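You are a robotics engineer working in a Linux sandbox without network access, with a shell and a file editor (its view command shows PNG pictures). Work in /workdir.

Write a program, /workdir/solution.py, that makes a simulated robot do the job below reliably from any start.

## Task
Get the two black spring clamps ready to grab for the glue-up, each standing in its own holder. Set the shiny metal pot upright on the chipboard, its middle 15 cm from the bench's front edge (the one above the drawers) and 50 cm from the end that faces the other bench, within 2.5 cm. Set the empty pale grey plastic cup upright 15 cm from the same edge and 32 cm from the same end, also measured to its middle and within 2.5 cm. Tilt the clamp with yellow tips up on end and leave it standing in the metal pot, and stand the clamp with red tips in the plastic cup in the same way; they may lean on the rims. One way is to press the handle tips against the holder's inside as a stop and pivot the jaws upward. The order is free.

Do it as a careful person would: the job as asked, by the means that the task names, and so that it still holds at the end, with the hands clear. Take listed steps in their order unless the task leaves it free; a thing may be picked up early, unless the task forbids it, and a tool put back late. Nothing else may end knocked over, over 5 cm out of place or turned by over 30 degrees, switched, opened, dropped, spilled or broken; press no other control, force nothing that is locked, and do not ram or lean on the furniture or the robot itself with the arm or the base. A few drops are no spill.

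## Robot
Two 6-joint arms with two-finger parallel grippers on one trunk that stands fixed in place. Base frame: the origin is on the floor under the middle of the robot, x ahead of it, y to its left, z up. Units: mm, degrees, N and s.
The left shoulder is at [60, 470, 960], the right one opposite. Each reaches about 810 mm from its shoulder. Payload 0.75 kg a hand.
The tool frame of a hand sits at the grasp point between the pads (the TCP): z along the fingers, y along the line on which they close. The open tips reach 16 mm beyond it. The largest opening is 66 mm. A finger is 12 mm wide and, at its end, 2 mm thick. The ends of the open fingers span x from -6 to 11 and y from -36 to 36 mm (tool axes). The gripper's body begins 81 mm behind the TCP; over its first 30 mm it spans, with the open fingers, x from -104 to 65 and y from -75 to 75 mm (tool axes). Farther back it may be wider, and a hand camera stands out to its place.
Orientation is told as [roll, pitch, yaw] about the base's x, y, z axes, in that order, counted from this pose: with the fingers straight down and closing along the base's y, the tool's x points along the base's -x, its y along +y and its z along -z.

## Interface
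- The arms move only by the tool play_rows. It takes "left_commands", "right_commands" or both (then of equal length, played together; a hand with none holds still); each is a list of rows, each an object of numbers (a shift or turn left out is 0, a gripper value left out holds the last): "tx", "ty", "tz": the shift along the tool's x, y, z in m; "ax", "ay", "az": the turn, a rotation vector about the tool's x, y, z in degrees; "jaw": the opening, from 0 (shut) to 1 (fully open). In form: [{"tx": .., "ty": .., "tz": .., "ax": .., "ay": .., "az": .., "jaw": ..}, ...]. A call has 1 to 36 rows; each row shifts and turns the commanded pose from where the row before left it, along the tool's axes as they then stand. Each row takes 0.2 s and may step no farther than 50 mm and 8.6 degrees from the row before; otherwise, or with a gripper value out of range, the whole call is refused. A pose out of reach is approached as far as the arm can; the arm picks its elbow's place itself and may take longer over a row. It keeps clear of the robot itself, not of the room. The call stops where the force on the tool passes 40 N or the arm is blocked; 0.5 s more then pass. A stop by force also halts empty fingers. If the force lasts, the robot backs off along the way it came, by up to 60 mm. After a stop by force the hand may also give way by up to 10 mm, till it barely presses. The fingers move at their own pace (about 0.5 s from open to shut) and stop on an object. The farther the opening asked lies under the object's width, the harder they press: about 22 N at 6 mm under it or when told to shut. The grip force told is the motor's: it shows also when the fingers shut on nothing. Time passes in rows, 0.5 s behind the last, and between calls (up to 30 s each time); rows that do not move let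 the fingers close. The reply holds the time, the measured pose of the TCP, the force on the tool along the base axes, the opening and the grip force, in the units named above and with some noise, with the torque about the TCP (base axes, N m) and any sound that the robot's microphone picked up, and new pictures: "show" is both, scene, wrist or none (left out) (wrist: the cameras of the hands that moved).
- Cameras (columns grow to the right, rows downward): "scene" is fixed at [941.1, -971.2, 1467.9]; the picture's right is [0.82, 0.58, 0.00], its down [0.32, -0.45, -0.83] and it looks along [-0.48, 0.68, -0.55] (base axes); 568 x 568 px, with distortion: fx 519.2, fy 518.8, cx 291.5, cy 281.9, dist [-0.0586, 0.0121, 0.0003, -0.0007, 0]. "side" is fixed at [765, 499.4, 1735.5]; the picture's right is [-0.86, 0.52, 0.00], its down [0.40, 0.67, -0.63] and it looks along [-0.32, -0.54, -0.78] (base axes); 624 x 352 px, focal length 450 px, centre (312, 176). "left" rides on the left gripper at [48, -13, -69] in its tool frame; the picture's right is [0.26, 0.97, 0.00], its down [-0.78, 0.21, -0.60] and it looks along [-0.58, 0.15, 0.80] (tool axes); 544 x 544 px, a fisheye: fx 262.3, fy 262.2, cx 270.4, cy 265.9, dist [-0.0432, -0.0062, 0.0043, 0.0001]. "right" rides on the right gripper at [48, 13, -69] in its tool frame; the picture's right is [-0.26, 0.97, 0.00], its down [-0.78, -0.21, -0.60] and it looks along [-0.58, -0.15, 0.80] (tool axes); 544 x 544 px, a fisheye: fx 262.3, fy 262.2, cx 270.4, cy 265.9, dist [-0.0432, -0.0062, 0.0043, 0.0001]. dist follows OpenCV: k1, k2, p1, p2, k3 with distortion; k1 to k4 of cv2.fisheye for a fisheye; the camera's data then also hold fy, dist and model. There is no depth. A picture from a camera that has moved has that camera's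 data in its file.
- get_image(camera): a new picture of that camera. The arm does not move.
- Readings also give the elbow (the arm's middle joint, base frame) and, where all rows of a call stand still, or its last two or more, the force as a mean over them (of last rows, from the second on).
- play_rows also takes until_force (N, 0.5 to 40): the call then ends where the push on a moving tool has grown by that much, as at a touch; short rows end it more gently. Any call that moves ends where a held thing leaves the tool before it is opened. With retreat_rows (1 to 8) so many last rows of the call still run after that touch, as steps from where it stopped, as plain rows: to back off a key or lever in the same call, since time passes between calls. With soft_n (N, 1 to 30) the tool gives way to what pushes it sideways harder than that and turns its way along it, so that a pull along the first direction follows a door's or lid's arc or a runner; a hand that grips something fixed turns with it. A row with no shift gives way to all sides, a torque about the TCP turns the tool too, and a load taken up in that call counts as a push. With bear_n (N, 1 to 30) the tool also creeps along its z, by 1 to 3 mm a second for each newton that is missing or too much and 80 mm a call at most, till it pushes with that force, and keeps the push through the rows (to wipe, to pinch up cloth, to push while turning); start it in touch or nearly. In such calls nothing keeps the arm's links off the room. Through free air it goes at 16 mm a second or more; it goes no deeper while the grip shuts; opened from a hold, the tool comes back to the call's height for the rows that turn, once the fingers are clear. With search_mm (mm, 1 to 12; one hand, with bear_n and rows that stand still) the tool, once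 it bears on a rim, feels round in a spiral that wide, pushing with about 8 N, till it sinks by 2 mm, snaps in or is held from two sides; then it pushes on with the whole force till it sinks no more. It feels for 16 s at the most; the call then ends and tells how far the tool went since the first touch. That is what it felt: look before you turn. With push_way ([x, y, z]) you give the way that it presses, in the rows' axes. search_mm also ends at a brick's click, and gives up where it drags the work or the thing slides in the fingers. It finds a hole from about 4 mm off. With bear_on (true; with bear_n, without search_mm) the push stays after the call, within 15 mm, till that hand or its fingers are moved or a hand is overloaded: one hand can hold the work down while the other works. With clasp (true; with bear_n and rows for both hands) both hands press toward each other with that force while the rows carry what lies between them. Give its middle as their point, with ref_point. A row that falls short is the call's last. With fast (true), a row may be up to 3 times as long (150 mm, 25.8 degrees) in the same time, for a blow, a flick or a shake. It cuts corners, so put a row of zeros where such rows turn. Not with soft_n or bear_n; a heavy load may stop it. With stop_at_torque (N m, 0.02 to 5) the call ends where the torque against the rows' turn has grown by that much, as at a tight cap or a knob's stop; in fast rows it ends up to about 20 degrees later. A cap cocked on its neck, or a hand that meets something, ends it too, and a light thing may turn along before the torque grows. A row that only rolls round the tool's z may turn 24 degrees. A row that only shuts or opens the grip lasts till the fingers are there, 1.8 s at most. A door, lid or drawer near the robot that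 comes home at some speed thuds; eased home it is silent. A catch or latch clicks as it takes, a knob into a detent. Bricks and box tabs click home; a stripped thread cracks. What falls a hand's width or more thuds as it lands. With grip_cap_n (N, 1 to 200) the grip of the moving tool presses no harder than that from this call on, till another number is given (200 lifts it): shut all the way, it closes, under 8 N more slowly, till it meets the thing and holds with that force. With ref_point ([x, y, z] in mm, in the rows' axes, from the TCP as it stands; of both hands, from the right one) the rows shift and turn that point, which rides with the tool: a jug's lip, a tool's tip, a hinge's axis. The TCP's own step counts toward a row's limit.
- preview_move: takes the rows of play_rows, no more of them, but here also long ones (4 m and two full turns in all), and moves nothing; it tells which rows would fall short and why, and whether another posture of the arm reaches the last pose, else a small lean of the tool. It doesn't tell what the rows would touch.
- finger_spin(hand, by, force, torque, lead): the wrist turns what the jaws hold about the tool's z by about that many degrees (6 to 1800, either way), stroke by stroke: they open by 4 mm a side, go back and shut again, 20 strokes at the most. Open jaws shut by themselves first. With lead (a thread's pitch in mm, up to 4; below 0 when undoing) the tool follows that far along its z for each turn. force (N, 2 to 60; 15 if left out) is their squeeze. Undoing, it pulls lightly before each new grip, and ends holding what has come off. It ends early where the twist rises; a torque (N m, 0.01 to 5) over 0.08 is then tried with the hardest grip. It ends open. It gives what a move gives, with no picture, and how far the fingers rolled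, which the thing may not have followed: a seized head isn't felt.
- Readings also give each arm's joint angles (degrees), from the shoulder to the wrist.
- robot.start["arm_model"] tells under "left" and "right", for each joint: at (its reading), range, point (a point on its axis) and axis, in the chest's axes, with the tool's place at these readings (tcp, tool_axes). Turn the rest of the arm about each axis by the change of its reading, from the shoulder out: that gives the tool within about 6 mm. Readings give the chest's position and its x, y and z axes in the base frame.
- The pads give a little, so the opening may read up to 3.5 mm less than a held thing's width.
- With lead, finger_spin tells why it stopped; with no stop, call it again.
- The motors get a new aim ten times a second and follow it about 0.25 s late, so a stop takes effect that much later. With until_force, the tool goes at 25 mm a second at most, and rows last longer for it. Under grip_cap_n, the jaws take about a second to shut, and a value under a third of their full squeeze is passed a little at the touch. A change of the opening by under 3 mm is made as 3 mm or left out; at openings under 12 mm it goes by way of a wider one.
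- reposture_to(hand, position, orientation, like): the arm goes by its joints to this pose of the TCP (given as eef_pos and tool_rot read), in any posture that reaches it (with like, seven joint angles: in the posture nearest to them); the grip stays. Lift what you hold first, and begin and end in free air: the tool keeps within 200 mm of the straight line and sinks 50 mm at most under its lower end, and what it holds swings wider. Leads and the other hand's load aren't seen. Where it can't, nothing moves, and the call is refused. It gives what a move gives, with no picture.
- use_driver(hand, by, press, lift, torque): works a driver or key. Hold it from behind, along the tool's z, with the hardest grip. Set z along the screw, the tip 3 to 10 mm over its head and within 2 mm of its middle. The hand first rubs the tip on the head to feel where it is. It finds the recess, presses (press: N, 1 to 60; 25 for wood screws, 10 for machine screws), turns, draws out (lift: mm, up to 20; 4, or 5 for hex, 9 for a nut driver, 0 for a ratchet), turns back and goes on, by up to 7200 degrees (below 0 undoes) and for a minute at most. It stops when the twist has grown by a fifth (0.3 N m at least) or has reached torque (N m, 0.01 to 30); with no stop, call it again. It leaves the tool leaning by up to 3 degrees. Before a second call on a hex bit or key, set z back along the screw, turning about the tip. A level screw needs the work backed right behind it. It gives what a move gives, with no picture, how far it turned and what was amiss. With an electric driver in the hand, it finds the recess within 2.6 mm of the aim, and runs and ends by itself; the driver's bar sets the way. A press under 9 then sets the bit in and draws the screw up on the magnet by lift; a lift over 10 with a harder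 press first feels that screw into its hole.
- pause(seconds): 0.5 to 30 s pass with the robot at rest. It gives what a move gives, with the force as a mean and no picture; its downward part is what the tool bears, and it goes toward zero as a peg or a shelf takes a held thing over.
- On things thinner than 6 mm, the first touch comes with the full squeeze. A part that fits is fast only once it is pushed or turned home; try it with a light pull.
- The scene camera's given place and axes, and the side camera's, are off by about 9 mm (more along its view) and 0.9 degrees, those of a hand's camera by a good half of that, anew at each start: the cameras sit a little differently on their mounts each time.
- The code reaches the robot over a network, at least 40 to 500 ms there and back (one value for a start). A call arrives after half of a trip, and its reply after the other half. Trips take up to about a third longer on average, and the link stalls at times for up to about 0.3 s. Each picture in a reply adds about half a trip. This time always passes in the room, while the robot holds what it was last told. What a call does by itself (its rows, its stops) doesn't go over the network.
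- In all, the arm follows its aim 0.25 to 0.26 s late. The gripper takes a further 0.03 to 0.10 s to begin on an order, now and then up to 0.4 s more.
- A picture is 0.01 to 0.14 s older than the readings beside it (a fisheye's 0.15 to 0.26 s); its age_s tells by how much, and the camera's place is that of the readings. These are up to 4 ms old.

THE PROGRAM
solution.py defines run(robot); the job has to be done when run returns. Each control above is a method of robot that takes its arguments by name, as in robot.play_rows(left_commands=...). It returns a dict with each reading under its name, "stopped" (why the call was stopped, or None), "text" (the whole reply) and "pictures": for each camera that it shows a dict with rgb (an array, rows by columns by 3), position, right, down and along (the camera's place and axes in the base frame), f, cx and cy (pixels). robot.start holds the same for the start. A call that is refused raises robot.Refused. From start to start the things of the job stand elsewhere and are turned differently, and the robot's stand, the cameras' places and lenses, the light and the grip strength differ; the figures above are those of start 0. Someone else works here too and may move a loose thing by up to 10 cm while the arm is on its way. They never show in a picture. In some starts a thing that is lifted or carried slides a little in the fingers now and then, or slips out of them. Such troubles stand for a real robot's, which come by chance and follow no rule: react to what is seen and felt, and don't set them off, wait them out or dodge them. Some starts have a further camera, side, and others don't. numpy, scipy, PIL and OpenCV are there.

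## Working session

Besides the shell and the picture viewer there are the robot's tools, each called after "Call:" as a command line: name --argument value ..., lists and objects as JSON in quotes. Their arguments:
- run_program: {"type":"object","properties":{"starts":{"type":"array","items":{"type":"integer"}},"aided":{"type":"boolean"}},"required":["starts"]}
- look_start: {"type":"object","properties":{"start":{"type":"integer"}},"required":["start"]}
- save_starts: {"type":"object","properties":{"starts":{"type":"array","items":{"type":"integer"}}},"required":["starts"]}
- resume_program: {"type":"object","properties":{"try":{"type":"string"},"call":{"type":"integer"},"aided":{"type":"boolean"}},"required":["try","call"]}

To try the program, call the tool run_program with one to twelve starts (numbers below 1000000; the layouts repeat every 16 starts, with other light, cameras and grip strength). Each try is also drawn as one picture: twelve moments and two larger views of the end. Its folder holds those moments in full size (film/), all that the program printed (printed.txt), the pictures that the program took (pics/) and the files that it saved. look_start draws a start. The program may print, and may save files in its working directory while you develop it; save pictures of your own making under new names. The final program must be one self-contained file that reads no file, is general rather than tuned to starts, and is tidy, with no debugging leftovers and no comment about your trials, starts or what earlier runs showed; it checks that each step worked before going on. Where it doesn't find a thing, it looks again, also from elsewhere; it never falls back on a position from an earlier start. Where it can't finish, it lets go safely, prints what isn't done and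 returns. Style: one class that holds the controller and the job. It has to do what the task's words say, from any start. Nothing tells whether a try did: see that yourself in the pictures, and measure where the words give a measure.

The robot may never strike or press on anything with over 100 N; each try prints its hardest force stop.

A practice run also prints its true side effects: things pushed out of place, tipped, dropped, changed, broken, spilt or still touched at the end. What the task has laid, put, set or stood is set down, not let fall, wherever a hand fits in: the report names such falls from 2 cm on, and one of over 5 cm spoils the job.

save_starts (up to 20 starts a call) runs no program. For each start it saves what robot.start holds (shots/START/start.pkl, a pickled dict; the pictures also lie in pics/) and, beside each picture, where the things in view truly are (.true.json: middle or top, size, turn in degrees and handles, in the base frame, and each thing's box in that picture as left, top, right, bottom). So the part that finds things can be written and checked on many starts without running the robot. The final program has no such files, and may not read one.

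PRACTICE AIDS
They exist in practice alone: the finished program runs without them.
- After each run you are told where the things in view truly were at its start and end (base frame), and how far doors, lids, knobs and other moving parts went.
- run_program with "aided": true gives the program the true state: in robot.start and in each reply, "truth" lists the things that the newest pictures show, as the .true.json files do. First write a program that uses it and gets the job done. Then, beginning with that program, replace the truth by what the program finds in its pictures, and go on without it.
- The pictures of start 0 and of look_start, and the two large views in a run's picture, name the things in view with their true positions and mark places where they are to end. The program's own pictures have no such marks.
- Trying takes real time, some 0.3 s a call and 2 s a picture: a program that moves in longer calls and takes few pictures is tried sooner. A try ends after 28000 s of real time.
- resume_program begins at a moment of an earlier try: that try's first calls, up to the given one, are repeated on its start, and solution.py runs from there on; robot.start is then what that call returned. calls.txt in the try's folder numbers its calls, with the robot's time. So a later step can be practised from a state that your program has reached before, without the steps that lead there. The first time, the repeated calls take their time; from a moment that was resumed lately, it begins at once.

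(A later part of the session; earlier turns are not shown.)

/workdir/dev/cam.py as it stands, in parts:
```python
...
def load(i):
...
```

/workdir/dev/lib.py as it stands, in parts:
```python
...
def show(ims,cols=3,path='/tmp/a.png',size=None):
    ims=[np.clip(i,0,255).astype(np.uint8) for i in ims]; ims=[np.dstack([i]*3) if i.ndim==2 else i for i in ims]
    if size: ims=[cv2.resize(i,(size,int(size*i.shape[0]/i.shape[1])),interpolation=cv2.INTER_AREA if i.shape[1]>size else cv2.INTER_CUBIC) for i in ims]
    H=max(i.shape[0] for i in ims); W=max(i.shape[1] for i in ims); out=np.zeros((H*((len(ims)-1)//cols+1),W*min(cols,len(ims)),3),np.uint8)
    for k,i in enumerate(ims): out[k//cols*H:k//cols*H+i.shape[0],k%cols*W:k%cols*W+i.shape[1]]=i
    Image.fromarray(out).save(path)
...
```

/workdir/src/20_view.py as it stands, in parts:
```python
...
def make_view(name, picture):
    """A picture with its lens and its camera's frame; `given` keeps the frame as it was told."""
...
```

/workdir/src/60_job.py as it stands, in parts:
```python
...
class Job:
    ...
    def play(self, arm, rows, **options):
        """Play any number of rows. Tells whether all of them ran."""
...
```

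```bash
cd /workdir && cat src/30_things.py src/40_arm.py
```

```text
# ------------------------------------------------------------------------------------ things
# A shape is a list of convex pieces, each a look and its corners in the thing's own frame.
# A holder's frame lies in the middle of its foot. A clamp's lies in its pivot, with x toward the
# jaws and z along the pivot's bolt.

HOLDER_RADIUS, HOLDER_HEIGHT, HOLDER_WALL, HOLDER_FLOOR = 44.8, 60.0, 2.6, 4.0
CLAMP_HALF_THICKNESS, JAW_END, HANDLE_END = 13.0, 67.5, -86.0
# Cross-sections along a lever and along its coloured sleeve: x, y, half width, half thickness.
LEVER = [(-82.5, 37, 3.4, 9), (-60, 30.5, 5.5, 10.8), (-40, 26.8, 7.7, 11.4), (-20, 22.7, 7.9, 11.7),
         (0, 20.4, 7.5, 11.7), (20, 20, 7.2, 11.4), (35, 19.2, 6.5, 11.3), (46, 16.2, 6.1, 11.3),
         (55, 11.8, 5.7, 9.5), (59.7, 10.8, 2, 5)]
SLEEVE = [(-86.2, 39.7, 4, 4), (-83.4, 39.8, 6.2, 8.4), (-76.3, 39.5, 6.9, 12.5), (-38.6, 37.4, 5.2, 11.5)]
PADS = (48.3, JAW_END, 6.8, 10.5)
WEB = (11, 14, 5)


def ring(radius, z, count=36):
    return np.array([radius * level(a) + z * UP for a in np.arange(count) * 360 / count])


def clamp_shape(tips):
    circle = ring(1, 0, 12)
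    rounded = np.sign(circle) * np.abs(circle) ** 0.7

    def sections(rows, side):
        return np.array([[x, side * y + width * c, thickness * s]
                         for x, y, width, thickness in rows for c, s, _ in rounded])

    pieces = [(tips, np.array([[x, y * PADS[2], z * PADS[3]] for x in PADS[:2] for y in (-1, 1) for z in (-1, 1)])),
              (None, np.vstack([ring(7, -13, 12), ring(7, 13, 12)]))]
    for side in (-1, 1):
        pieces += [('black', sections(LEVER[i:i + 2], side)) for i in range(len(LEVER) - 1)]
        pieces.append((tips, sections(SLEEVE, side)))
        pieces.append((None, np.array([[x * a, side * y, z * WEB[2]] for x, y in ((5, 0), WEB[:2])
                                       for a in (-1, 1) for z in (-1, 1)])))
    return pieces


# The pot's outside mirrors the chipboard, so only its mouth stands out.
SHAPES = {'pot': [('grey', ring(HOLDER_RADIUS, HOLDER_HEIGHT))],
          'cup': [('grey', np.vstack([ring(HOLDER_RADIUS, HOLDER_HEIGHT), ring(HOLDER_RADIUS, 2)]))],
          'yellow': clamp_shape('yellow'), 'red': clamp_shape('red')}


def silhouette(view, shape, frame):
    """The thing's mask in a view, and the corners on the outline of each of its pieces."""
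    mask, hulls = np.zeros_like(view.clear), []
    for _, corners in shape:
        pixels = np.clip(project(view, transform(frame, corners)), -2000, 2000)
        hull = cv2.convexHull(pixels.astype(np.float32), returnPoints=False)[:, 0]
        cv2.fillConvexPoly(mask, np.int32(pixels[hull] * 16), 1, shift=4)
        hulls.append((corners[hull], pixels[hull]))
    return mask, hulls


def outline(view, shape, frame, hidden):
    """Points on the thing's visible outline (own frame), their outward normals and their looks."""
    mask, hulls = silhouette(view, shape, frame)
    points, normals, looks = [np.zeros((0, 3))], [np.zeros((0, 2))], []
    for (look, _), (corners, pixels) in zip(shape, hulls):
        if look is None:
            continue
        sides = np.roll(pixels, -1, 0) - pixels
        ends = np.r_[0, np.cumsum(np.linalg.norm(sides, axis=1))]
        place = np.interp(np.arange(1, ends[-1], 4), ends, np.arange(len(ends)))
        index = place.astype(int)
        points.append(corners[index] + (place - index)[:, None] * (np.roll(corners, -1, 0) - corners)[index])
        normals.append(unit(sides[index])[:, ::-1] * [1, -1])
        looks += [look] * len(index)
    points, normals, looks = np.vstack(points), np.vstack(normals), np.array(looks)
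    placed = transform(frame, points)
    pixels = project(view, placed)
    seen = (sample(mask, pixels + 2.5 * normals, 0) == 0) & ~hidden(view, placed)
    for offset in (-3, 3):
        seen &= sample(view.clear, pixels + offset * normals, 0) > 0
    return points[seen], normals[seen], looks[seen]


def nothing_hides(view, points):
    return np.zeros(len(points), bool)


def behind_wall(holder):
    """A test for points that an upright holder's wall hides."""
    def hidden(view, points):
        rim = holder[:3, 3] + HOLDER_HEIGHT * UP
        rays = view.frame[:3, 3] - points
        crossing = points + rays * (rim[2] - points[:, 2:]) / rays[:, 2:]
        return (points[:, 2] < rim[2]) & (np.linalg.norm(crossing - rim, axis=1) > HOLDER_RADIUS - 5)
    return hidden


def fit_shape(views, name, guess, sigma, reaches=(10, 6, 4, 2.5), hidden=nothing_hides):
    """Fit a thing's frame to its outline in the views; sigma tells how far it may be off the guess.

    Gives the frame and the share of the outline that the pictures bear out."""
    x = np.zeros(6)
    for reach in reaches:
        frame, marks = nudged(guess, x), []
        for view in views:
            points, normals, looks = outline(view, SHAPES[name], frame, hidden)
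            pixels = project(view, transform(frame, points))
            offsets, falls = np.zeros((2, len(points)))
            for look in set(looks):
                these = looks == look
                offsets[these], falls[these] = find_edges(view.looks[look], pixels[these], normals[these], reach)
            marks.append((view, points, pixels + offsets[:, None] * normals, normals, falls > 7))

        def misses(change):
            moved = nudged(guess, change)
            return np.concatenate([((project(view, transform(moved, points)) - edges) * normals).sum(1) * found
                                   for view, points, edges, normals, found in marks])

        x = robust_fit(misses, x, sigma, 0.7 * reach, rounds=3)
    agrees = np.concatenate([mark[-1] for mark in marks]) & (np.abs(misses(x)) < 1.5)
    return nudged(guess, x), agrees.sum() / max(len(agrees), 50)


def colour_inside(views, points):
    """The median colour at these points, as a share of the chipboard's brightest channel."""
    colours = [np.zeros((0, 3))]
    for view in views:
        pixels = project(view, points)
        pixels = np.int32(pixels[sample(view.clear, pixels, 0) > 0].round())
        colours.append(view.rgb[pixels[:, 1], pixels[:, 0]] / board_colour(view).max())
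    colours = np.vstack(colours)
    return np.median(colours, 0) if len(colours) else np.ones(3)


def board_colour(view):
    board = view.rgb[chipboard(view) & (view.clear > 0)]
    return np.median(board, 0) if len(board) > 100 else np.array([200.0, 170, 95])


def kind_of(views, name, frame):
    """Which of the two clamps or holders lies at this frame, by its colour."""
    if name in ('pot', 'cup'):
        colours = [colour_inside([view], transform(frame, ring(HOLDER_RADIUS - 8, HOLDER_HEIGHT))) for view in views]
        return 'cup' if np.median([c[2] for c in colours if c.min() < 1] or [1]) > 0.55 else 'pot'
    sleeves = [[x, y, 0] for x in range(-76, -42, 4) for y in (-40.5, 40.5)] + [[x, 0, 0] for x in range(55, 66, 2)]
    red, green, _ = colour_inside(views, transform(frame, sleeves))
    return 'red' if green < 0.62 * red else 'yellow'


def fused(views, image_of, z, bench=None):
    """The views' images (0 to 1) on a level plane, as -1 to 1; 0 where none shows it well."""
    total, weights = 0, 1e-4
    for view in views:
        laid, detail = overhead(view, [image_of(view)], z, 2)
        rays = map_points(z, 2) - view.frame[:3, 3]
        weight = np.minimum(detail, 1) * unit(rays)[..., 2] ** 4
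        if bench is not None:
            weight *= bench_margin(bench, view.frame[:3, 3] + rays * (BENCH_Z - view.frame[2, 3]) / rays[..., 2:]) > 3
        total, weights = total + weight * (2 * laid - 1), weights + weight
    return np.float32(total / weights)


def peaks(score, count, floor):
    """The places (on the map's coarse grid) of the best scores, some way apart."""
    score, found = score.copy(), []
    while len(found) < count and score.max() > floor:
        i, j = np.unravel_index(score.argmax(), score.shape)
        found.append((i, j))
        score[max(i - 20, 0):i + 21, max(j - 20, 0):j + 21] = -np.inf
    return found


def holder_guesses(views):
    """Frames where a grey disc of a holder's size stands out at the height of its rim."""
    def greyness(view):
        _, green, blue = board_colour(view)
        smooth = blur(view.rgb, 1) + 5
        return ramp((smooth[..., 2] / smooth[..., 1] - blue / green) / (1 - blue / green), 0.3, 0.6)

    radius = 2 * np.hypot(*np.mgrid[-28:29, -28:29])
    inside, outside = np.abs(radius - HOLDER_RADIUS + 10) < 8, np.abs(radius - HOLDER_RADIUS - 6) < 4
    pattern = np.float32(inside / inside.sum() - outside / outside.sum()) / 2
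    score = cv2.filter2D(fused(views, greyness, BENCH_Z + HOLDER_HEIGHT), -1, pattern)
    return [pose(map_points(BENCH_Z, 2)[peak], np.eye(3)) for peak in peaks(score, 5, 0.2)]


def clamp_guesses(views, bench):
    """Frames where a dark V of a clamp's shape lies on the bench."""
    def darkness(view):
        return ramp(view.rgb[..., 0] / board_colour(view)[0], 0.62, 0.42)

    dark = fused(views, darkness, BENCH_Z + CLAMP_HALF_THICKNESS, bench)
    yaws, scores = np.arange(0, 360, 6), []
    for yaw in yaws:
        body, whole = np.zeros((2, 111, 111), np.uint8)
        for look, corners in SHAPES['red']:
            polygon = cv2.convexHull(np.int32((corners @ turn(yaw * UP).T)[:, 1::-1] / 2 + 55.5))
            cv2.fillConvexPoly(whole, polygon, 1)
            if look == 'black':
                cv2.fillConvexPoly(body, polygon, 1)
        around = cv2.dilate(whole, np.ones((11, 11), np.uint8)) - cv2.dilate(whole, np.ones((3, 3), np.uint8))
        scores.append(cv2.filter2D(dark, -1, np.float32(body / body.sum() - around / around.sum()) / 2))
    scores = np.array(scores)
    return [pose(map_points(BENCH_Z + CLAMP_HALF_THICKNESS, 2)[peak], turn(yaws[scores[:, peak[0], peak[1]].argmax()] * UP))
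            for peak in peaks(scores.max(0), 4, 0.25)]


# -------------------------------------------------------------------------- the bench's edges
# The bench's frame lies in the corner of its front edge and the end that faces the other bench,
# with x away from the robot; the top lies at x > 0 and y < 0.

def bench_margin(bench, points):
    """How far points lie inside the bench's front edge and end."""
    local = transform(np.linalg.inv(bench), points)
    return np.minimum(local[..., 0], -local[..., 1])


def fit_line(along, across):
    """The line across = offset + slope * along that most points lie on, and how many do."""
    best = np.zeros(len(along), bool)
    for slope in np.arange(-0.2, 0.2, 0.004):
        offsets = across - slope * along
        near = np.abs(offsets[:, None] - offsets) < 2
        if len(near) and near.sum(1).max() > best.sum():
            best = near[near.sum(1).argmax()]
    if best.sum() < 15:
        return None
    return np.polyfit(along[best], across[best], 1)[::-1]


def find_bench(views):
    """The bench's frame, from where the chipboard's colour ends. None if an edge isn't seen.

    A camera beyond an edge sees the bench's side too, so only those over the top count for it."""
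    marks = {0: [], 1: []}
    grid = map_points(BENCH_Z)
    for view in views:
        board, detail = overhead(view, [chipboard(view)], BENCH_Z)
        for axis, outward in ((0, -1), (1, 1)):
            step = np.float32(np.r_[np.full(12, -outward), np.full(12, outward)] / -12)
            kernel = step[:, None] if axis == 0 else step[None, :]
            fall = cv2.filter2D(board, -1, kernel)
            usable = (cv2.blur(np.float32(detail > 0.15), kernel.shape[::-1]) > 0.99) & \
                (outward * (grid[..., axis] - view.frame[axis, 3]) > -5)
            crest = (fall > 0.85) & (fall >= cv2.dilate(fall, np.ones(kernel.shape, np.uint8))) & usable
            crest[(slice(None),) * (1 - axis) + (np.arange(MAP_SIZE[1 - axis]) % 6 > 0,)] = False
            marks[axis].append(grid[crest][:, :2] - 0.5 * np.eye(2)[axis])
    front, end = np.vstack(marks[0]), np.vstack(marks[1])
    front_line = fit_line(front[:, 1], front[:, 0])
    if front_line is None:
        return None
    axes = turn(-np.degrees(np.arctan(front_line[1])) * UP)
    depth, sideways = ((np.c_[end, np.zeros(len(end))] - [front_line[0], 0, 0]) @ axes).T[:2]
    sideways = sideways[(depth > 0) & (depth < 450)]
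    near = np.abs(sideways[:, None] - sideways) < 2
    if not len(near) or near.sum(1).max() < 15:
        return None
    return pose([front_line[0], 0, BENCH_Z] + axes[:, 1] * sideways[near[near.sum(1).argmax()]].mean(), axes)


# -------------------------------------------------------------------------------------- arms

JOINTS = [0, 1, 3, 4, 5, 6]
# How far the joints, and the arm's foot as a whole, may truly be from where they are read.
OFFSET_SIGMA = np.array([0.6, 0.6, 0.6, 1.5, 3, 3, 2, 2, 4, 0.1, 0.1, 0.2])
LOOK_SIGMA = np.array([1, 1, 1, 0.25, 0.25, 0.25])


def make_arm(start, hand):
    model = start['arm_model'][hand]
    chest = pose(start['chest position'], nearest_rotation(np.transpose(start['chest axes'])))
    reading = pose(start[hand + '_eef_pos'], tool_axes(start[hand + '_tool_rot']))
    points = transform(chest, model['point'])[JOINTS]
    return SimpleNamespace(
        name=hand, side=1 if hand == 'left' else -1, at=np.array(model['at'])[JOINTS],
        limits=np.array(model['range'])[JOINTS].T, points=points, shoulder=points[1],
        axes=unit(np.array(model['axis'])[JOINTS] @ chest[:3, :3].T),
        tool=chest @ pose(model['tcp'], nearest_rotation(np.transpose(model['tool_axes']))),
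        command=reading, mount=None, offsets=np.zeros(12), looks=[], load=None)


def forward(arm, joints):
    """The tool's frame at these joint angles, and a point on and the axis of each joint."""
    chain, points, axes = np.eye(4), [], []
    for point, axis, change in zip(arm.points, arm.axes, joints - arm.at):
        points.append(transform(chain, point))
        axes.append(chain[:3, :3] @ axis)
        rotation = turn(axis * change)
        chain = chain @ pose(point - rotation @ point, rotation)
    return chain @ arm.tool, np.array(points), np.array(axes)


def joint_effects(points, axes, point):
    """How a frame at this point moves for one degree of each joint."""
    return np.r_[np.radians(np.cross(axes, point - points)).T, axes.T]


def offset_effects(arm, joints, point):
    """How a frame at this point moves for each of the arm's offsets."""
    _, points, axes = forward(arm, joints)
    foot = joint_effects(np.tile(arm.shoulder, (3, 1)), np.eye(3), point)
    return np.c_[joint_effects(points, axes, point), np.eye(6)[:, :3], foot]


def foot_frame(arm):
    rotation = turn(arm.offsets[9:])
    return pose(arm.shoulder - rotation @ arm.shoulder + arm.offsets[6:9], rotation)


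def true_frame(arm, joints):
    """Where the tool truly is when the joints read so."""
    return foot_frame(arm) @ forward(arm, joints + arm.offsets[:6])[0]


def inverse(arm, goal, joints):
    """The joint readings, near the given ones, that truly put the tool at the goal; or None."""
    goal, joints = np.linalg.inv(foot_frame(arm)) @ goal, joints + arm.offsets[:6]
    weights = np.array([1, 1, 1, 3, 3, 3])
    for _ in range(30):
        frame, points, axes = forward(arm, joints)
        miss = weights * difference(goal, frame)
        if np.linalg.norm(miss) < 0.2:
            return joints - arm.offsets[:6]
        effects = weights[:, None] * joint_effects(points, axes, frame[:3, 3])
        step = np.linalg.solve(effects.T @ effects + 0.01 * np.eye(6), effects.T @ miss)
        joints = joints + step * min(1, 25 / np.abs(step).max())
    return None


def learn_offsets(arm, joints, seen):
    """Refit the arm's offsets with one more sight of the tool's true frame; the newest counts most."""
    arm.looks.append((joints, seen))
    for _ in range(2):
        matrix = np.diag(1 / OFFSET_SIGMA ** 2)
        gradient = matrix @ arm.offsets
        for age, (then, frame) in enumerate(reversed(arm.looks[-12:])):
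            sigma = LOOK_SIGMA * (0.3 if age == 0 else 1.5)
            effects = offset_effects(arm, then, frame[:3, 3]) / sigma[:, None]
            matrix += effects.T @ effects
            gradient -= effects.T @ (difference(frame, true_frame(arm, then)) / sigma)
        arm.offsets = arm.offsets - np.linalg.solve(matrix, gradient)


def line(start, goal, step=20, turn_step=6):
    """Frames along the straight way to the goal, the start left out."""
    change = difference(goal, start)
    count = int(max(1, np.ceil(np.linalg.norm(change[:3]) / step), np.ceil(np.linalg.norm(change[3:]) / turn_step)))
    return [nudged(start, change * (i + 1) / count) for i in range(count)]


def joint_path(arm, joints, frames, margin=4):
    """The joint angles along these frames; None where one is out of reach or the wrist would whirl."""
    path = []
    for frame in frames:
        before, joints = joints, inverse(arm, frame, joints)
        if joints is None or np.abs(joints - before).max() > 25:
            return None
        room = np.minimum(joints - arm.limits[0], arm.limits[1] - joints)
        room_before = np.minimum(before - arm.limits[0], arm.limits[1] - before)
        if (room < np.minimum(margin, room_before - 0.5)).any():
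            return None
        path.append(joints)
    return path


def sweep(start, goal, step=4):
    """Joint angles along the even way from one posture to another, the start left out."""
    count = int(max(1, np.ceil(np.linalg.norm((goal - start) * [1.3, 1.3, 1, 0.6, 0.7, 0.6]) / step)))
    return [start + (goal - start) * (i + 1) / count for i in range(count)]


def hand_axes(pointing, closing):
    """The tool's axes with the fingers pointing so and closing along that line."""
    z = unit(pointing)
    y = unit(closing - (closing @ z) * z)
    return np.c_[np.cross(y, z), y, z]


def rows_along(start, frames):
    """The rows of play_rows that take the command from start through the frames."""
    rows = []
    for goal in frames:
        for frame in line(start, goal, 48, 8):
            step = np.linalg.inv(start) @ frame
            rows.append(dict(zip(('tx', 'ty', 'tz', 'ax', 'ay', 'az'),
                                 map(float, [*step[:3, 3] / 1000, *turn_vector(step[:3, :3])]))))
            start = frame
    return rows
```

```bash
cd /workdir && cat src/60_job.py solution.py dev/harness.py dev/lib.py dev/cam.py dev/ctl.py
```

```text
# ----------------------------------------------------------------------------------- the job

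HOLDER_OF = {'yellow': 'pot', 'red': 'cup'}
FROM_FRONT, FROM_END = 150.0, {'pot': 500.0, 'cup': 320.0}
LYING = [15, 15, 1.5, 2, 2, 10]
UPRIGHT = [15, 15, 0.1, 0.01, 0.01, 0.01]


class Job:
    def __init__(self, robot):
        self.robot, self.state = robot, robot.start
        self.arms = {hand: make_arm(robot.start, hand) for hand in ('left', 'right')}
        self.fixed = {name: make_view(name, picture) for name, picture in robot.start['pictures'].items()
                      if name not in self.arms}
        self.map, self.bench, self.things = None, None, {}

    # ------------------------------------------------------------------------------- readings

    def joints(self, arm):
        return np.array(self.state[arm.name + '_joint angles'], float)[JOINTS]

    def reading(self, arm):
        return pose(self.state[arm.name + '_eef_pos'], tool_axes(self.state[arm.name + '_tool_rot']))

    def tool(self, arm):
        """The tool's true frame, as well as it is known."""
        return true_frame(arm, self.joints(arm))

    def opening(self, arm):
        return self.state[arm.name + '_grip_width']

    # --------------------------------------------------------------------------------- moving

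    def play(self, arm, rows, **options):
        """Play any number of rows. Tells whether all of them ran."""
        for first in range(0, len(rows), 36):
            self.state = self.robot.play_rows(**{arm.name + '_commands': rows[first:first + 36]}, **options)
            if self.state['stopped'] or 'out of reach' in self.state['text']:
                arm.command = self.reading(arm)
                return False
        return True

    def follow(self, arm, path, bias=np.zeros(6), **options):
        """Take the arm through these joint angles. Tells whether it got through."""
        frames = [nudged(forward(arm, joints)[0], bias) for joints in path]
        rows = rows_along(arm.command, frames)
        arm.command = frames[-1]
        return self.play(arm, rows, **options)

    def move(self, arm, goal, step=25, **options):
        """Move straight to a true frame."""
        path = joint_path(arm, self.joints(arm), line(self.tool(arm), goal, step))
        return path is not None and self.follow(arm, path, **options)

    def settle(self, arm, goal, tolerance=1.5):
        """Take up what the soft joints have left of the way to the goal."""
        for _ in range(6):
            miss = difference(goal, self.tool(arm))
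            if np.linalg.norm(miss[:3]) < tolerance and np.linalg.norm(miss[3:]) < tolerance:
                break
            command = nudged(arm.command, miss)
            rows, arm.command = rows_along(arm.command, [command]), command
            if not self.play(arm, rows):
                return False
        return True

    def grip(self, arm, opening, **options):
        jaw = float(np.clip(opening / OPENING, 0, 1))
        self.play(arm, [{'jaw': jaw}, {'jaw': jaw}], **options)

    # -------------------------------------------------------------------------------- looking

    def take_picture(self, arm):
        self.state = self.robot.get_image(camera=arm.name)
        view = make_view(arm.name, self.state['pictures'][arm.name])
        view.joints, view.opening = self.joints(arm), self.opening(arm)
        view.nominal_mount = np.linalg.inv(self.reading(arm)) @ view.given
        return view

    def look(self, arm):
        """A new view from a hand, placed by the grain; it also corrects the arm's offsets."""
        view = self.take_picture(arm)
        mask_fingers(view, arm.mount, view.opening)
        view.frame = self.tool(arm) @ arm.mount
        if register(view, self.map):
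            learn_offsets(arm, view.joints, view.frame @ np.linalg.inv(arm.mount))
            self.map = merge_grain(self.map, view)
        return view

    def look_fixed(self):
        """New views from the cameras that don't move."""
        views = []
        for name, old in self.fixed.items():
            self.state = self.robot.get_image(camera=name)
            views.append(make_view(name, self.state['pictures'][name]))
            views[-1].frame = old.frame
        return views

    def survey(self):
        """Look over the bench from both hands: calibrates them, maps the grain and finds the edges."""
        views = []
        for arm in self.arms.values():
            for ahead, inward, lean, yaw in ((290, 330, 12, 0), (330, 170, 22, -20), (300, 20, 25, -30)):
                goal = pose(at_height(arm.shoulder + [ahead, -arm.side * inward, 0], BENCH_Z + 200),
                            tool_axes([0, lean, -arm.side * yaw]))
                self.follow(arm, sweep(self.joints(arm), inverse(arm, goal, self.joints(arm))))
                views.append(self.take_picture(arm))
        for arm in self.arms.values():
            own = [view for view in views if view.name == arm.name]
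            arm.mount = fit_mount(own, own[-1].nominal_mount, self.opening(arm))
            for view in own:
                mask_fingers(view, arm.mount, view.opening)
                view.frame = view.given = forward(arm, view.joints)[0] @ arm.mount
        views += self.look_fixed()
        support = adjust_views(views, self.survey_covariance(views))
        self.map = (np.zeros(MAP_SIZE, np.float32),) * 2
        for view, matches in zip(views, support):
            self.map = merge_grain(self.map, view)
            if view.name in self.arms:
                arm = self.arms[view.name]
                learn_offsets(arm, view.joints, view.frame @ np.linalg.inv(arm.mount))
            else:
                self.fixed[view.name] = view
        self.bench = find_bench(views)
        return views

    def survey_covariance(self, views):
        """How the errors of the views' frames hang together: those of one hand share its offsets."""
        covariance = np.zeros((len(views), 6, len(views), 6))
        for i, a in enumerate(views):
            if a.name not in self.arms:
                covariance[i, :, i] = np.diag([7, 7, 7, 0.6, 0.6, 0.6]) ** 2
                continue
            covariance[i, :, i] = np.diag(LOOK_SIGMA ** 2)
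            for j, b in enumerate(views):
                if b.name == a.name:
                    effects = [offset_effects(self.arms[a.name], v.joints, v.frame[:3, 3]) * OFFSET_SIGMA for v in (a, b)]
                    covariance[i, :, j] += effects[0] @ effects[1].T
        return covariance.reshape(6 * len(views), -1)

    def search(self, names, views):
        """Look for things at rest on the bench anywhere in the views; gives the frames found."""
        close = [view for view in views if view.fisheye]
        guesses = [('cup', guess) for guess in holder_guesses(views)] if set(names) & set(FROM_END) else []
        guesses += [('red', guess) for guess in clamp_guesses(views, self.bench)] if set(names) & set(HOLDER_OF) else []
        best = {}
        for kind, guess in guesses:
            name = kind_of(close, kind, guess)
            if name in names:
                frame, share = fit_shape(close, name, guess, UPRIGHT if name in FROM_END else LYING)
                if share > best.get(name, (0.5, None))[0]:
                    best[name] = share, frame
        return {name: frame for name, (_, frame) in best.items()}
import sys; sys.path.insert(0,'/workdir/dev')
from lib import *
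from harness import Rec
def run(robot):
    r=Rec(robot); j=Job(r); r.job=j
    try:
        V=j.survey(); print('bench',j.bench[:3,3].round(1),heading(j.bench[:3,0]).round(2))
        T=j.search(['pot','cup','red','yellow'],V)
        for n,f in T.items(): print(n,f[:3,3].round(1),heading(f[:3,0]).round(1))
        for a in j.arms.values(): print(a.offsets.round(1))
    finally: r.save()
"""Development wrapper: logs every call."""
import pickle, numpy as np, inspect
class Rec:
    def __init__(s,robot):
        s._r=robot; s.start=robot.start; s.Refused=robot.Refused; s.log=[dict(robot.start,call='start')]; s.job=None; s.f=open('trace.txt','w')
    def note(s,*a): print(*a,file=s.f,flush=True)
    def __getattr__(s,n):
        f=getattr(s._r,n)
        def g(**kw):
            r=f(**kw); e=dict(r,call=n,kw=kw,stack=[x.function for x in inspect.stack(0)[1:6] if x.function not in('run','<module>')][::-1])
            if s.job is not None: e['cmd']={h:a.command.copy() for h,a in s.job.arms.items()}
            s.log.append(e)
            h='left' if 'left_commands' in kw else 'right' if 'right_commands' in kw else None
            extra=[l[:150] for l in r['text'].split('\n') if not l.startswith(('left_','right_','chest','time','left joints','right joints','stops so'))]
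            s.note(len(s.log)-1,r.get('time'),'/'.join(e['stack'][-4:]),n if h is None else f"{h[0]} n={len(kw[h+'_commands'])} {r[h+'_eef_pos']} F={r[h+'_wrist_force']} w={r[h+'_grip_width']}",kw.get('camera',''),extra or '')
            return r
        return g
    def save(s):
        for e in s.log:
            for p in e.get('pictures',{}).values(): p['rgb']=np.asarray(p['rgb'],np.uint8)
        pickle.dump(s.log,open('log.pkl','wb'))
import glob,pickle,sys,time
exec(''.join(open(f).read() for f in sorted(glob.glob('/workdir/src/[1-8]*.py'))))
from PIL import Image
def show(ims,cols=3,path='/tmp/a.png',size=None):
    ims=[np.clip(i,0,255).astype(np.uint8) for i in ims]; ims=[np.dstack([i]*3) if i.ndim==2 else i for i in ims]
    if size: ims=[cv2.resize(i,(size,int(size*i.shape[0]/i.shape[1])),interpolation=cv2.INTER_AREA if i.shape[1]>size else cv2.INTER_CUBIC) for i in ims]
    H=max(i.shape[0] for i in ims); W=max(i.shape[1] for i in ims); out=np.zeros((H*((len(ims)-1)//cols+1),W*min(cols,len(ims)),3),np.uint8)
    for k,i in enumerate(ims): out[k//cols*H:k//cols*H+i.shape[0],k%cols*W:k%cols*W+i.shape[1]]=i
    Image.fromarray(out).save(path)
def read_pose(L,h): return pose(L[h+'_eef_pos'],tool_axes(L[h+'_tool_rot']))
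np.set_printoptions(suppress=True,linewidth=200)
import numpy as np, cv2, json, pickle, glob
def project(p, P):
    P=np.atleast_2d(np.asarray(P,float))
    R=np.array([p['right'],p['down'],p['along']],float)
    c=(P-np.asarray(p['position'],float))@R.T
    f=p['f']; fy=p.get('fy',f); m=p.get('model')
    if m=='fisheye':
        r=np.hypot(c[:,0],c[:,1]); th=np.arctan2(r,c[:,2]); k=p['dist']
        d=th*(1+k[0]*th**2+k[1]*th**4+k[2]*th**6+k[3]*th**8)/np.maximum(r,1e-9)
        x,y=c[:,0]*d,c[:,1]*d
    else:
        x,y=c[:,0]/c[:,2],c[:,1]/c[:,2]
        if m=='radial':
            k1,k2,p1,p2,k3=p['dist']; r2=x*x+y*y; g=1+k1*r2+k2*r2**2+k3*r2**3
            x,y=x*g+2*p1*x*y+p2*(r2+2*x*x), y*g+p1*(r2+2*y*y)+2*p2*x*y
    return np.stack([f*x+p['cx'],fy*y+p['cy']],1)
def ortho(p,x0,x1,y0,y1,z,s=1.0):
    xs=np.arange(x1,x0,-1/s); ys=np.arange(y1,y0,-1/s)
    X,Y=np.meshgrid(xs,ys,indexing='ij')
    uv=project(p,np.stack([X.ravel(),Y.ravel(),np.full(X.size,z)],1)).reshape(*X.shape,2).astype(np.float32)
    return cv2.remap(p['rgb'],uv[...,0],uv[...,1],cv2.INTER_CUBIC)
def load(i):
    s=pickle.load(open(f'/workdir/shots/{i}/start.pkl','rb'))
    seen={}
    for f in glob.glob(f'/workdir/shots/{i}/pics/*.true.json'):
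        for t in json.load(open(f))['things']:
            seen[(t['name'],tuple(t.get('centre',t.get('top'))))]=t
    T={}
    for t in seen.values():
        n=t['name']
        if n=='spring clamp': n='yellow' if t['centre'][1]<0 else 'red'
        T[{'oil pot':'pot','mixing cup':'cup','chipboard outfeed':'board'}.get(n,n)]=t
    return s,T
import numpy as np, pickle, os
from scipy.spatial.transform import Rotation as Rot
R0=np.diag([-1.,1,-1])
def rot(rpy): return Rot.from_euler('xyz',rpy,degrees=True).as_matrix()@R0
def rv(v): return Rot.from_rotvec(np.radians(np.asarray(v,float))).as_matrix()
def vec(R): return np.degrees(Rot.from_matrix(R).as_rotvec())
def unit(v): v=np.asarray(v,float); return v/np.linalg.norm(v)
def axang(a,deg):
    t=np.radians(deg); K=np.array([[0,-a[2],a[1]],[a[2],0,-a[0]],[-a[1],a[0],0]])
    return np.eye(3)+np.sin(t)*K+(1-np.cos(t))*K@K
class Arm:
    def __init__(s,start,h):
        m=start['arm_model'][h]; s.idx=[0,1,3,4,5,6]
        C=np.array(start['chest axes'],float).T; o=np.array(start['chest position'],float)
        s.at=np.array(m['at'])[s.idx]; s.lim=np.array(m['range'])[s.idx]
        s.pt=np.array(m['point'])[s.idx]@C.T+o; s.ax=np.array([unit(a) for a in np.array(m['axis'])[s.idx]@C.T])
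        s.tcp=C@np.array(m['tcp'])+o; U,_,V=np.linalg.svd(C@np.array(m['tool_axes']).T); s.R=U@V
    def fk(s,q,full=False):
        R=np.eye(3); t=np.zeros(3); P=[];A=[]
        for i in range(6):
            P.append(R@s.pt[i]+t); A.append(R@s.ax[i])
            Q=axang(s.ax[i],q[i]-s.at[i]); t=t+R@(s.pt[i]-Q@s.pt[i]); R=R@Q
        p=R@s.tcp+t
        return (p,R@s.R,np.array(P),np.array(A)) if full else (p,R@s.R)
    def ik(s,p,R,q):
        q=np.array(q,float)
        for it in range(40):
            pc,Rc,P,A=s.fk(q,True); e=np.r_[p-pc,200*np.radians(vec(R@Rc.T))]
            if np.linalg.norm(e)<.3: return q
            J=np.r_[np.cross(A,pc-P).T,200*A.T]
            d=np.degrees(np.linalg.solve(J.T@J+25*np.eye(6),J.T@e)); q+=d*min(1,20/np.abs(d).max())
        return None
class C:
    def __init__(s,robot,model=None):
        s.r=robot; s.last=robot.start; s.log=[robot.start]
        s.cmd={h:s.pose(h) for h in('left','right')}
        m=robot.start if 'arm_model' in robot.start else model
        s.arm={h:Arm(m,h) for h in('left','right')} if m else None
    def q(s,h): return np.array(s.last[h+'_joint angles'])[[0,1,3,4,5,6]]
    def pose(s,h): return np.array(s.last[h+'_eef_pos'],float), rot(s.last[h+'_tool_rot'])
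    def ok(s,h,p,R):
        p0,Ra=s.cmd[h]; w=vec(Ra.T@R); q=s.q(h); A=s.arm[h]
        for t in np.linspace(0,1,8)[1:]:
            q=A.ik(p0+(np.array(p)-p0)*t,Ra@rv(w*t),q)
            if q is None or (q<A.lim[:,0]+2).any() or (q>A.lim[:,1]-2).any(): return False
        return True
    def move(s,h,p,R,jaw=None,step=25,astep=7,show='none',still=0,quiet=False,**kw):
        p0,Ra=s.cmd[h]; p=np.array(p,float)
        w=vec(Ra.T@R)
        n=int(min(36-still,max(1,np.ceil(np.linalg.norm(p-p0)/step),np.ceil(np.linalg.norm(w)/astep))))
        rows=[]; Rc=Ra
        for i in range(n):
            t=Rc.T@(p-p0)/n/1000; a=w/n
            row=dict(tx=t[0],ty=t[1],tz=t[2],ax=a[0],ay=a[1],az=a[2])
            if jaw is not None: row['jaw']=jaw
            rows.append({k:float(v) for k,v in row.items()}); Rc=Rc@rv(a)
        rows+=[{'tx':0.0}]*still
        s.last=s.r.play_rows(**{h+'_commands':rows},show=show,**kw); s.cmd[h]=(p,R)
        pm,Rm=s.pose(h)
        extra=[l for l in s.last['text'].split('\n') if not l.startswith(('left_','right_','chest','time','left joints','right joints'))]
        if not quiet: print(len(s.log),h[0],'cmd',p.round(0),'err',(pm-p).round(1),vec(Rm@R.T).round(1),'F',s.last[h+'_wrist_force'],'w',s.last[h+'_grip_width'],s.last[h+'_finger_force'],'q',s.q(h).round(0),extra or '')
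        if s.last['stopped'] or any('out of reach' in l for l in extra): s.cmd[h]=(pm,Rm)
        s.log.append(s.last); return s.last
    def save(s): pickle.dump(s.log,open('log.pkl','wb'))
    def truth(s,name):
        for L in s.log[::-1]:
            for t in L.get('truth',[]):
                n={'oil pot':'pot','mixing cup':'cup','chipboard outfeed':'board'}.get(t['name'],t['name'])
                if n=='spring clamp': n='yellow' if t['centre'][1]<s.split else 'red'
                if n==name: return t
    split=-10
def clamp_frame(t):
    a=np.radians(t['yaw']); u=np.array([np.cos(a),np.sin(a),0]); v=np.array([-u[1],u[0],0])
    c=np.array(t['centre'],float); s=np.sign((np.array(t['handles'][0])-c)@v)
    return c+8*u+s*23.5*v,u
def tool(z,y):
    z=unit(z); y=unit(y-(y@z)*z); return np.c_[np.cross(y,z),y,z]
UP=np.array([0,0,1.])
```

View /workdir/start0/pics/000_scene.png

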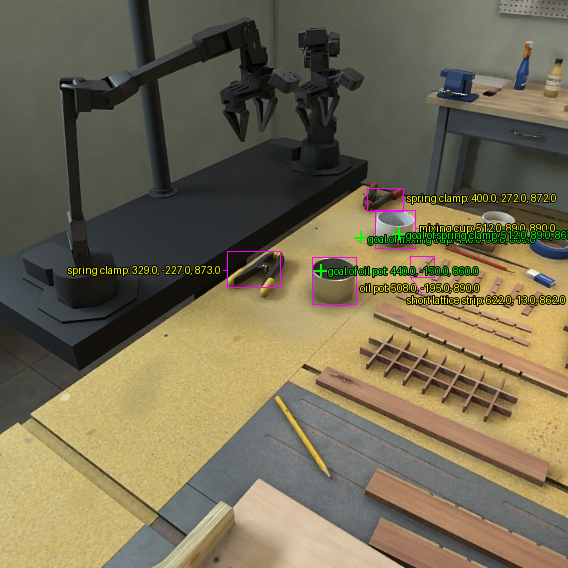

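```bash
cd /workdir && export OMP_NUM_THREADS=1 OPENBLAS_NUM_THREADS=1 && python - <<'E'
import sys; sys.path.insert(0,'dev')
from cam import *
for i in range(16):
    s,T=load(i)
    print(i,'b',T['board']['top'][:2],*[f"{n} {T[n]['centre'][:2] if 'centre' in T[n] else T[n]['top'][:2]} {T[n].get('yaw')}" for n in('pot','cup','yellow','red') if n in T], 'side' in s['pictures'])
s,T=load(0)
print(T['pot'],T['cup'],T['red'],sep='\n')
print(s['arm_model']['right'])
E
```

```text
0 b [435.0, -205.0] pot [508.0, -195.0] -154.0 cup [512.0, 89.0] 66.0 yellow [329.0, -227.0] 98.0 red [400.0, 272.0] -87.0 True
1 b [385.0, -155.0] pot [466.0, -272.0] -27.0 cup [487.0, 316.0] 23.0 yellow [295.0, -270.0] -170.0 red [303.0, 278.0] -164.0 True
2 b [385.0, -155.0] pot [464.0, -299.0] -104.0 cup [449.0, 248.0] -115.0 yellow [317.0, -256.0] 71.0 red [292.0, 291.0] 50.0 True
3 b [335.0, -155.0] pot [386.0, -322.0] -172.0 cup [423.0, 102.0] 121.0 yellow [246.0, -337.0] 29.0 red [240.0, 196.0] -95.0 True
4 b [385.0, -105.0] pot [433.0, -157.0] -25.0 cup [504.0, 167.0] 19.0 yellow [306.0, -285.0] 164.0 red [370.0, 277.0] -175.0 True
5 b [385.0, -155.0] pot [466.0, -124.0] -3.0 cup [436.0, 191.0] 24.0 yellow [357.0, -374.0] 149.0 red [274.0, 243.0] 75.0 True
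6 b [435.0, -155.0] pot [505.0, -87.0] -7.0 cup [458.0, 322.0] 8.0 yellow [504.0, -223.0] 3.0 red [356.0, 197.0] -165.0 True
7 b [385.0, -155.0] pot [428.0, -235.0] -109.0 cup [466.0, 313.0] -125.0 yellow [286.0, -155.0] 82.0 red [298.0, 294.0] 122.0 True
8 b [435.0, -205.0] pot [510.0, -381.0] 156.0 cup [484.0, 235.0] -116.0 yellow [379.0, -376.0] -91.0 red [348.0, 172.0] 90.0 True
9 b [385.0, -205.0] pot [444.0, -238.0] -178.0 cup [460.0, 231.0] -157.0 yellow [370.0, -356.0] -35.0 red [324.0, 237.0] -95.0 True
10 b [335.0, -155.0] pot [401.0, -184.0] -100.0 cup [388.0, 299.0] 8.0 yellow [260.0, -364.0] -142.0 red [238.0, 251.0] -74.0 True
11 b [385.0, -155.0] pot [455.0, -296.0] -18.0 cup [493.0, 170.0] 93.0 yellow [303.0, -335.0] 156.0 red [311.0, 261.0] 11.0 True
12 b [385.0, -155.0] pot [465.0, -144.0] -173.0 cup [481.0, 56.0] 47.0 yellow [296.0, -284.0] 134.0 red [344.0, 338.0] -17.0 True
13 b [385.0, -105.0] pot [428.0, -169.0] 40.0 cup [490.0, 263.0] 82.0 yellow [348.0, -285.0] 166.0 red [301.0, 264.0] 179.0 True
14 b [335.0, -105.0] pot [385.0, -146.0] -114.0 cup [443.0, 377.0] -119.0 yellow [312.0, -307.0] -150.0 red [229.0, 221.0] -80.0 True
15 b [385.0, -155.0] pot [454.0, -276.0] -24.0 cup [472.0, 332.0] 165.0 yellow [304.0, -366.0] -135.0 red [310.0, 210.0] -19.0 True
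{'name': 'oil pot', 'centre': [508.0, -195.0, 890.0], 'size': [90.0, 88.0, 60.0], 'yaw': -154.0, 'tilt': 0, 'foot_top_z': [860.0, 920.0]}
{'name': 'mixing cup', 'centre': [512.0, 89.0, 890.0], 'size': [90.0, 88.0, 60.0], 'yaw': 66.0, 'tilt': 0, 'foot_top_z': [860.0, 920.0], 'box': [177, 256, 241, 326]}
{'name': 'spring clamp', 'centre': [400.0, 272.0, 872.0], 'size': [152.0, 43.0, 23.0], 'yaw': -87.0, 'tilt': 2, 'foot_top_z': [859.0, 885.0], 'handles': [[376.0, 307.0, 872.0]], 'box': [304, 223, 359, 255]}
{'at': [59.68, 9.52, 0.0, 62.26, -0.13, 108.79, 59.58], 'range': [[-175.0, 175.0], [-104.0, 70.0], [0.0, 0.0], [2.0, 178.0], [-175.0, 175.0], [-105.0, 126.0], [-175.0, 175.0]], 'point': [[60.0, -470.0, -48.1], [60.0, -470.0, 0.0], [60.0, -470.0, 0.0], [114.7, -376.5, 286.0], [210.6, -212.5, 348.5], [258.6, -130.5, 379.8], [258.2, -131.5, 275.1]], 'axis': [[0.0, 0.0, 1.0], [-0.8632, 0.5048, 0.0], [0.0, 0.0, 0.0], [-0.8632, 0.5048, 0.0], [0.4795, 0.82, 0.3126], [-0.8629, 0.5054, -0.0021], [-0.0033, -0.0097, -0.9999]], 'slides': [False, False, False, False, False, False, False], 'tcp': [258.0, -132.4, 180.1], 'tool_axes': [[-1.0, -0.0003, 0.0025], [-0.0003, 1.0, -0.0097], [-0.0025, -0.0097, -1.0]]}
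```

```bash
cd /workdir && python - <<'E'
p='src/60_job.py'; s=open(p).read()
s=s.replace("""        self.state = self.robot.get_image(camera=arm.name)
        view = make_view(arm.name""","""        self.play(arm, [{'tx': 0.0}], show='wrist')
        view = make_view(arm.name""")
s=s.replace("""            self.state = self.robot.get_image(camera=name)
            views.append(make_view(name, self.state['pictures'][name]))""","""            views.append(make_view(name, self.robot.get_image(camera=name)['pictures'][name]))""")
open(p,'w').write(s)
E
```

```text
(no output)
```

Call:
run_program --starts '[4,8]' --aided true

```text
start 4: the program ran to its end; ended at 21 s after 14 calls; force stops 0; side effects: none; picture: runs/008_start4/film.png
truly, at the start (base frame, mm): oil pot middle [433.0, -157.0, 890.0], turned -25.0 degrees; chipboard outfeed top [385.0, -105.0, 860.0], turned 90.0 degrees; mixing cup middle [504.0, 167.0, 890.0], turned 19.0 degrees; spring clamp middle [306.0, -285.0, 873.0], turned 164.0 degrees; spring clamp middle [370.0, 277.0, 872.0], turned -175.0 degrees; short lattice strip middle [572.0, 113.0, 862.0], turned 89.0 degrees; short lattice strip middle [613.0, 123.0, 862.0], turned 94.0 degrees; sanding block middle [630.0, 295.0, 875.0], turned -174.0 degrees; glue brush middle [665.0, 250.0, 865.0], turned 178.0 degrees; short lattice strip middle [654.0, 114.0, 862.0], turned 94.0 degrees; short lattice strip middle [626.0, -210.0, 867.0], turned 90.0 degrees; pencil middle [671.0, 215.0, 864.0], turned 174.0 degrees
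truly, at the end (base frame, mm): oil pot middle [433.0, -157.0, 890.0], turned -25.0 degrees; chipboard outfeed top [385.0, -105.0, 860.0], turned 90.0 degrees; mixing cup middle [504.0, 167.0, 890.0], turned 19.0 degrees; spring clamp middle [306.0, -285.0, 873.0], turned 164.0 degrees; spring clamp middle [370.0, 277.0, 872.0], turned -175.0 degrees; pencil middle [616.0, -445.0, 864.0], turned 152.0 degrees; glue dish middle [660.0, 385.0, 879.0], turned 90.0 degrees; sanding block middle [630.0, 295.0, 875.0], turned -174.0 degrees; short lattice strip middle [626.0, -210.0, 867.0], turned 90.0 degrees; glue brush middle [665.0, 250.0, 865.0], turned 178.0 degrees; short lattice strip middle [661.0, -210.0, 867.0], turned 90.0 degrees; pencil middle [671.0, 215.0, 864.0], turned 174.0 degrees; short lattice strip middle [572.0, 113.0, 862.0], turned 89.0 degrees; short lattice strip middle [695.0, -210.0, 867.0], turned 90.0 degrees
bench [ 234.5 -250.8  860. ] 0.22
pot [ 429.6 -156.8  860. ] 0.0
cup [500.6 167.3 860. ] -0.0
yellow [ 301.4 -262.3  873. ] 164.8
[-0.3  0.  -0.   0.7  2.3  0.3  1.9 -0.3  0.8 -0.   0.   0. ]
[ 0.5 -0.2  0.2 -1.5 -0.9 -0.1 -2.6 -0.2 -1.2  0.   0.   0.1]

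start 8: the program ran to its end; ended at 29 s after 15 calls; force stops 0; side effects: none; picture: runs/008_start8/film.png
truly, at the start (base frame, mm): oil pot middle [510.0, -381.0, 890.0], turned 156.0 degrees; chipboard outfeed top [435.0, -205.0, 860.0], turned 90.0 degrees; mixing cup middle [484.0, 235.0, 890.0], turned -116.0 degrees; spring clamp middle [379.0, -376.0, 873.0], turned -91.0 degrees; spring clamp middle [348.0, 172.0, 872.0], turned 90.0 degrees; short lattice strip middle [622.0, 13.0, 862.0], turned 88.0 degrees; short lattice strip middle [663.0, 23.0, 862.0], turned 94.0 degrees
truly, at the end (base frame, mm): oil pot middle [510.0, -381.0, 890.0], turned 156.0 degrees; chipboard outfeed top [435.0, -205.0, 860.0], turned 90.0 degrees; mixing cup middle [484.0, 235.0, 890.0], turned -116.0 degrees; spring clamp middle [379.0, -376.0, 873.0], turned -91.0 degrees; spring clamp middle [348.0, 172.0, 872.0], turned 90.0 degrees; pencil middle [666.0, -546.0, 864.0], turned 152.0 degrees; short lattice strip middle [676.0, -310.0, 867.0], turned 90.0 degrees; short lattice strip middle [711.0, -310.0, 867.0], turned 90.0 degrees; glue dish middle [710.0, 285.0, 879.0], turned 90.0 degrees; sanding block middle [680.0, 195.0, 875.0], turned -174.0 degrees; short lattice strip middle [745.0, -310.0, 867.0], turned 90.0 degrees
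truly, parts that move: top bench drawer slides from 0 (shut) to 380 (open) mm: 0 at the start, 0 to 0 on the way, 0 at the end
bench [284.2 474.  860. ] 0.15
pot [ 508.2 -375.7  860. ] -0.0
cup [480.6 237.  860. ] 0.0
yellow [ 356.5 -379.   872.4] -90.7
red [366.2 180.8 873.4] 90.2
[-0.2 -0.1  0.1  0.4  0.5 -7.1 -1.1  0.5 -0.7 -0.  -0.   0. ]
[-0.7  0.3 -0.1  3.9  0.5 -1.   1.6 -1.3  0.8  0.1  0.  -0.1]
```

```bash
cd /workdir && export OMP_NUM_THREADS=1 OPENBLAS_NUM_THREADS=1 && cat runs/008_start8/trace.txt && python - <<'E'
import sys; sys.path.insert(0,'dev')
from lib import *
L=pickle.load(open('runs/008_start4/log.pkl','rb'))
ims=[p['rgb'] for e in L[1:] for p in e.get('pictures',{}).values()]
show(ims,4,size=450)
E
```

```text
1 2.8 survey/follow/play l n=11 [352.9, 137.4, 1051.3] F=[18.4, -18.3, 8.8] w=65.9  
2 3.7 survey/take_picture/play l n=1 [352.6, 137.8, 1051.3] F=[18.0, -18.7, 7.9] w=65.9  
3 6.4 survey/follow/play l n=10 [394.1, 297.7, 1050.8] F=[19.0, -7.3, 4.8] w=65.9  
4 7.3 survey/take_picture/play l n=1 [393.8, 298.0, 1050.8] F=[18.6, -7.6, 5.0] w=65.9  
5 10.0 survey/follow/play l n=10 [364.7, 448.8, 1052.4] F=[17.7, -0.4, 3.1] w=65.9  
6 10.8 survey/take_picture/play l n=1 [364.4, 449.1, 1052.4] F=[16.8, -1.2, 2.1] w=65.9  
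7 18.9 survey/follow/play r n=36 [365.0, -158.3, 1056.0] F=[-14.9, -14.1, -9.3] w=65.9  
8 19.7 survey/follow/play r n=1 [350.6, -143.1, 1054.8] F=[-14.4, -13.6, -9.1] w=65.9  
9 20.6 survey/take_picture/play r n=1 [350.6, -142.5, 1055.0] F=[-14.0, -14.1, -8.9] w=65.9  
10 23.3 survey/follow/play r n=10 [394.0, -298.8, 1048.7] F=[16.8, 6.7, 3.6] w=65.9  
11 24.1 survey/take_picture/play r n=1 [393.8, -299.4, 1048.7] F=[15.2, 6.4, 1.7] w=65.9  
12 26.9 survey/follow/play r n=10 [364.7, -448.8, 1055.7] F=[15.4, 0.5, 2.9] w=65.9  
13 27.7 survey/take_picture/play r n=1 [364.2, -449.2, 1055.6] F=[14.8, 0.3, 2.9] w=65.9  
14 None _run_code/survey/look_fixed get_image scene ['taken']
15 None _run_code/survey/look_fixed get_image side ['taken']
```

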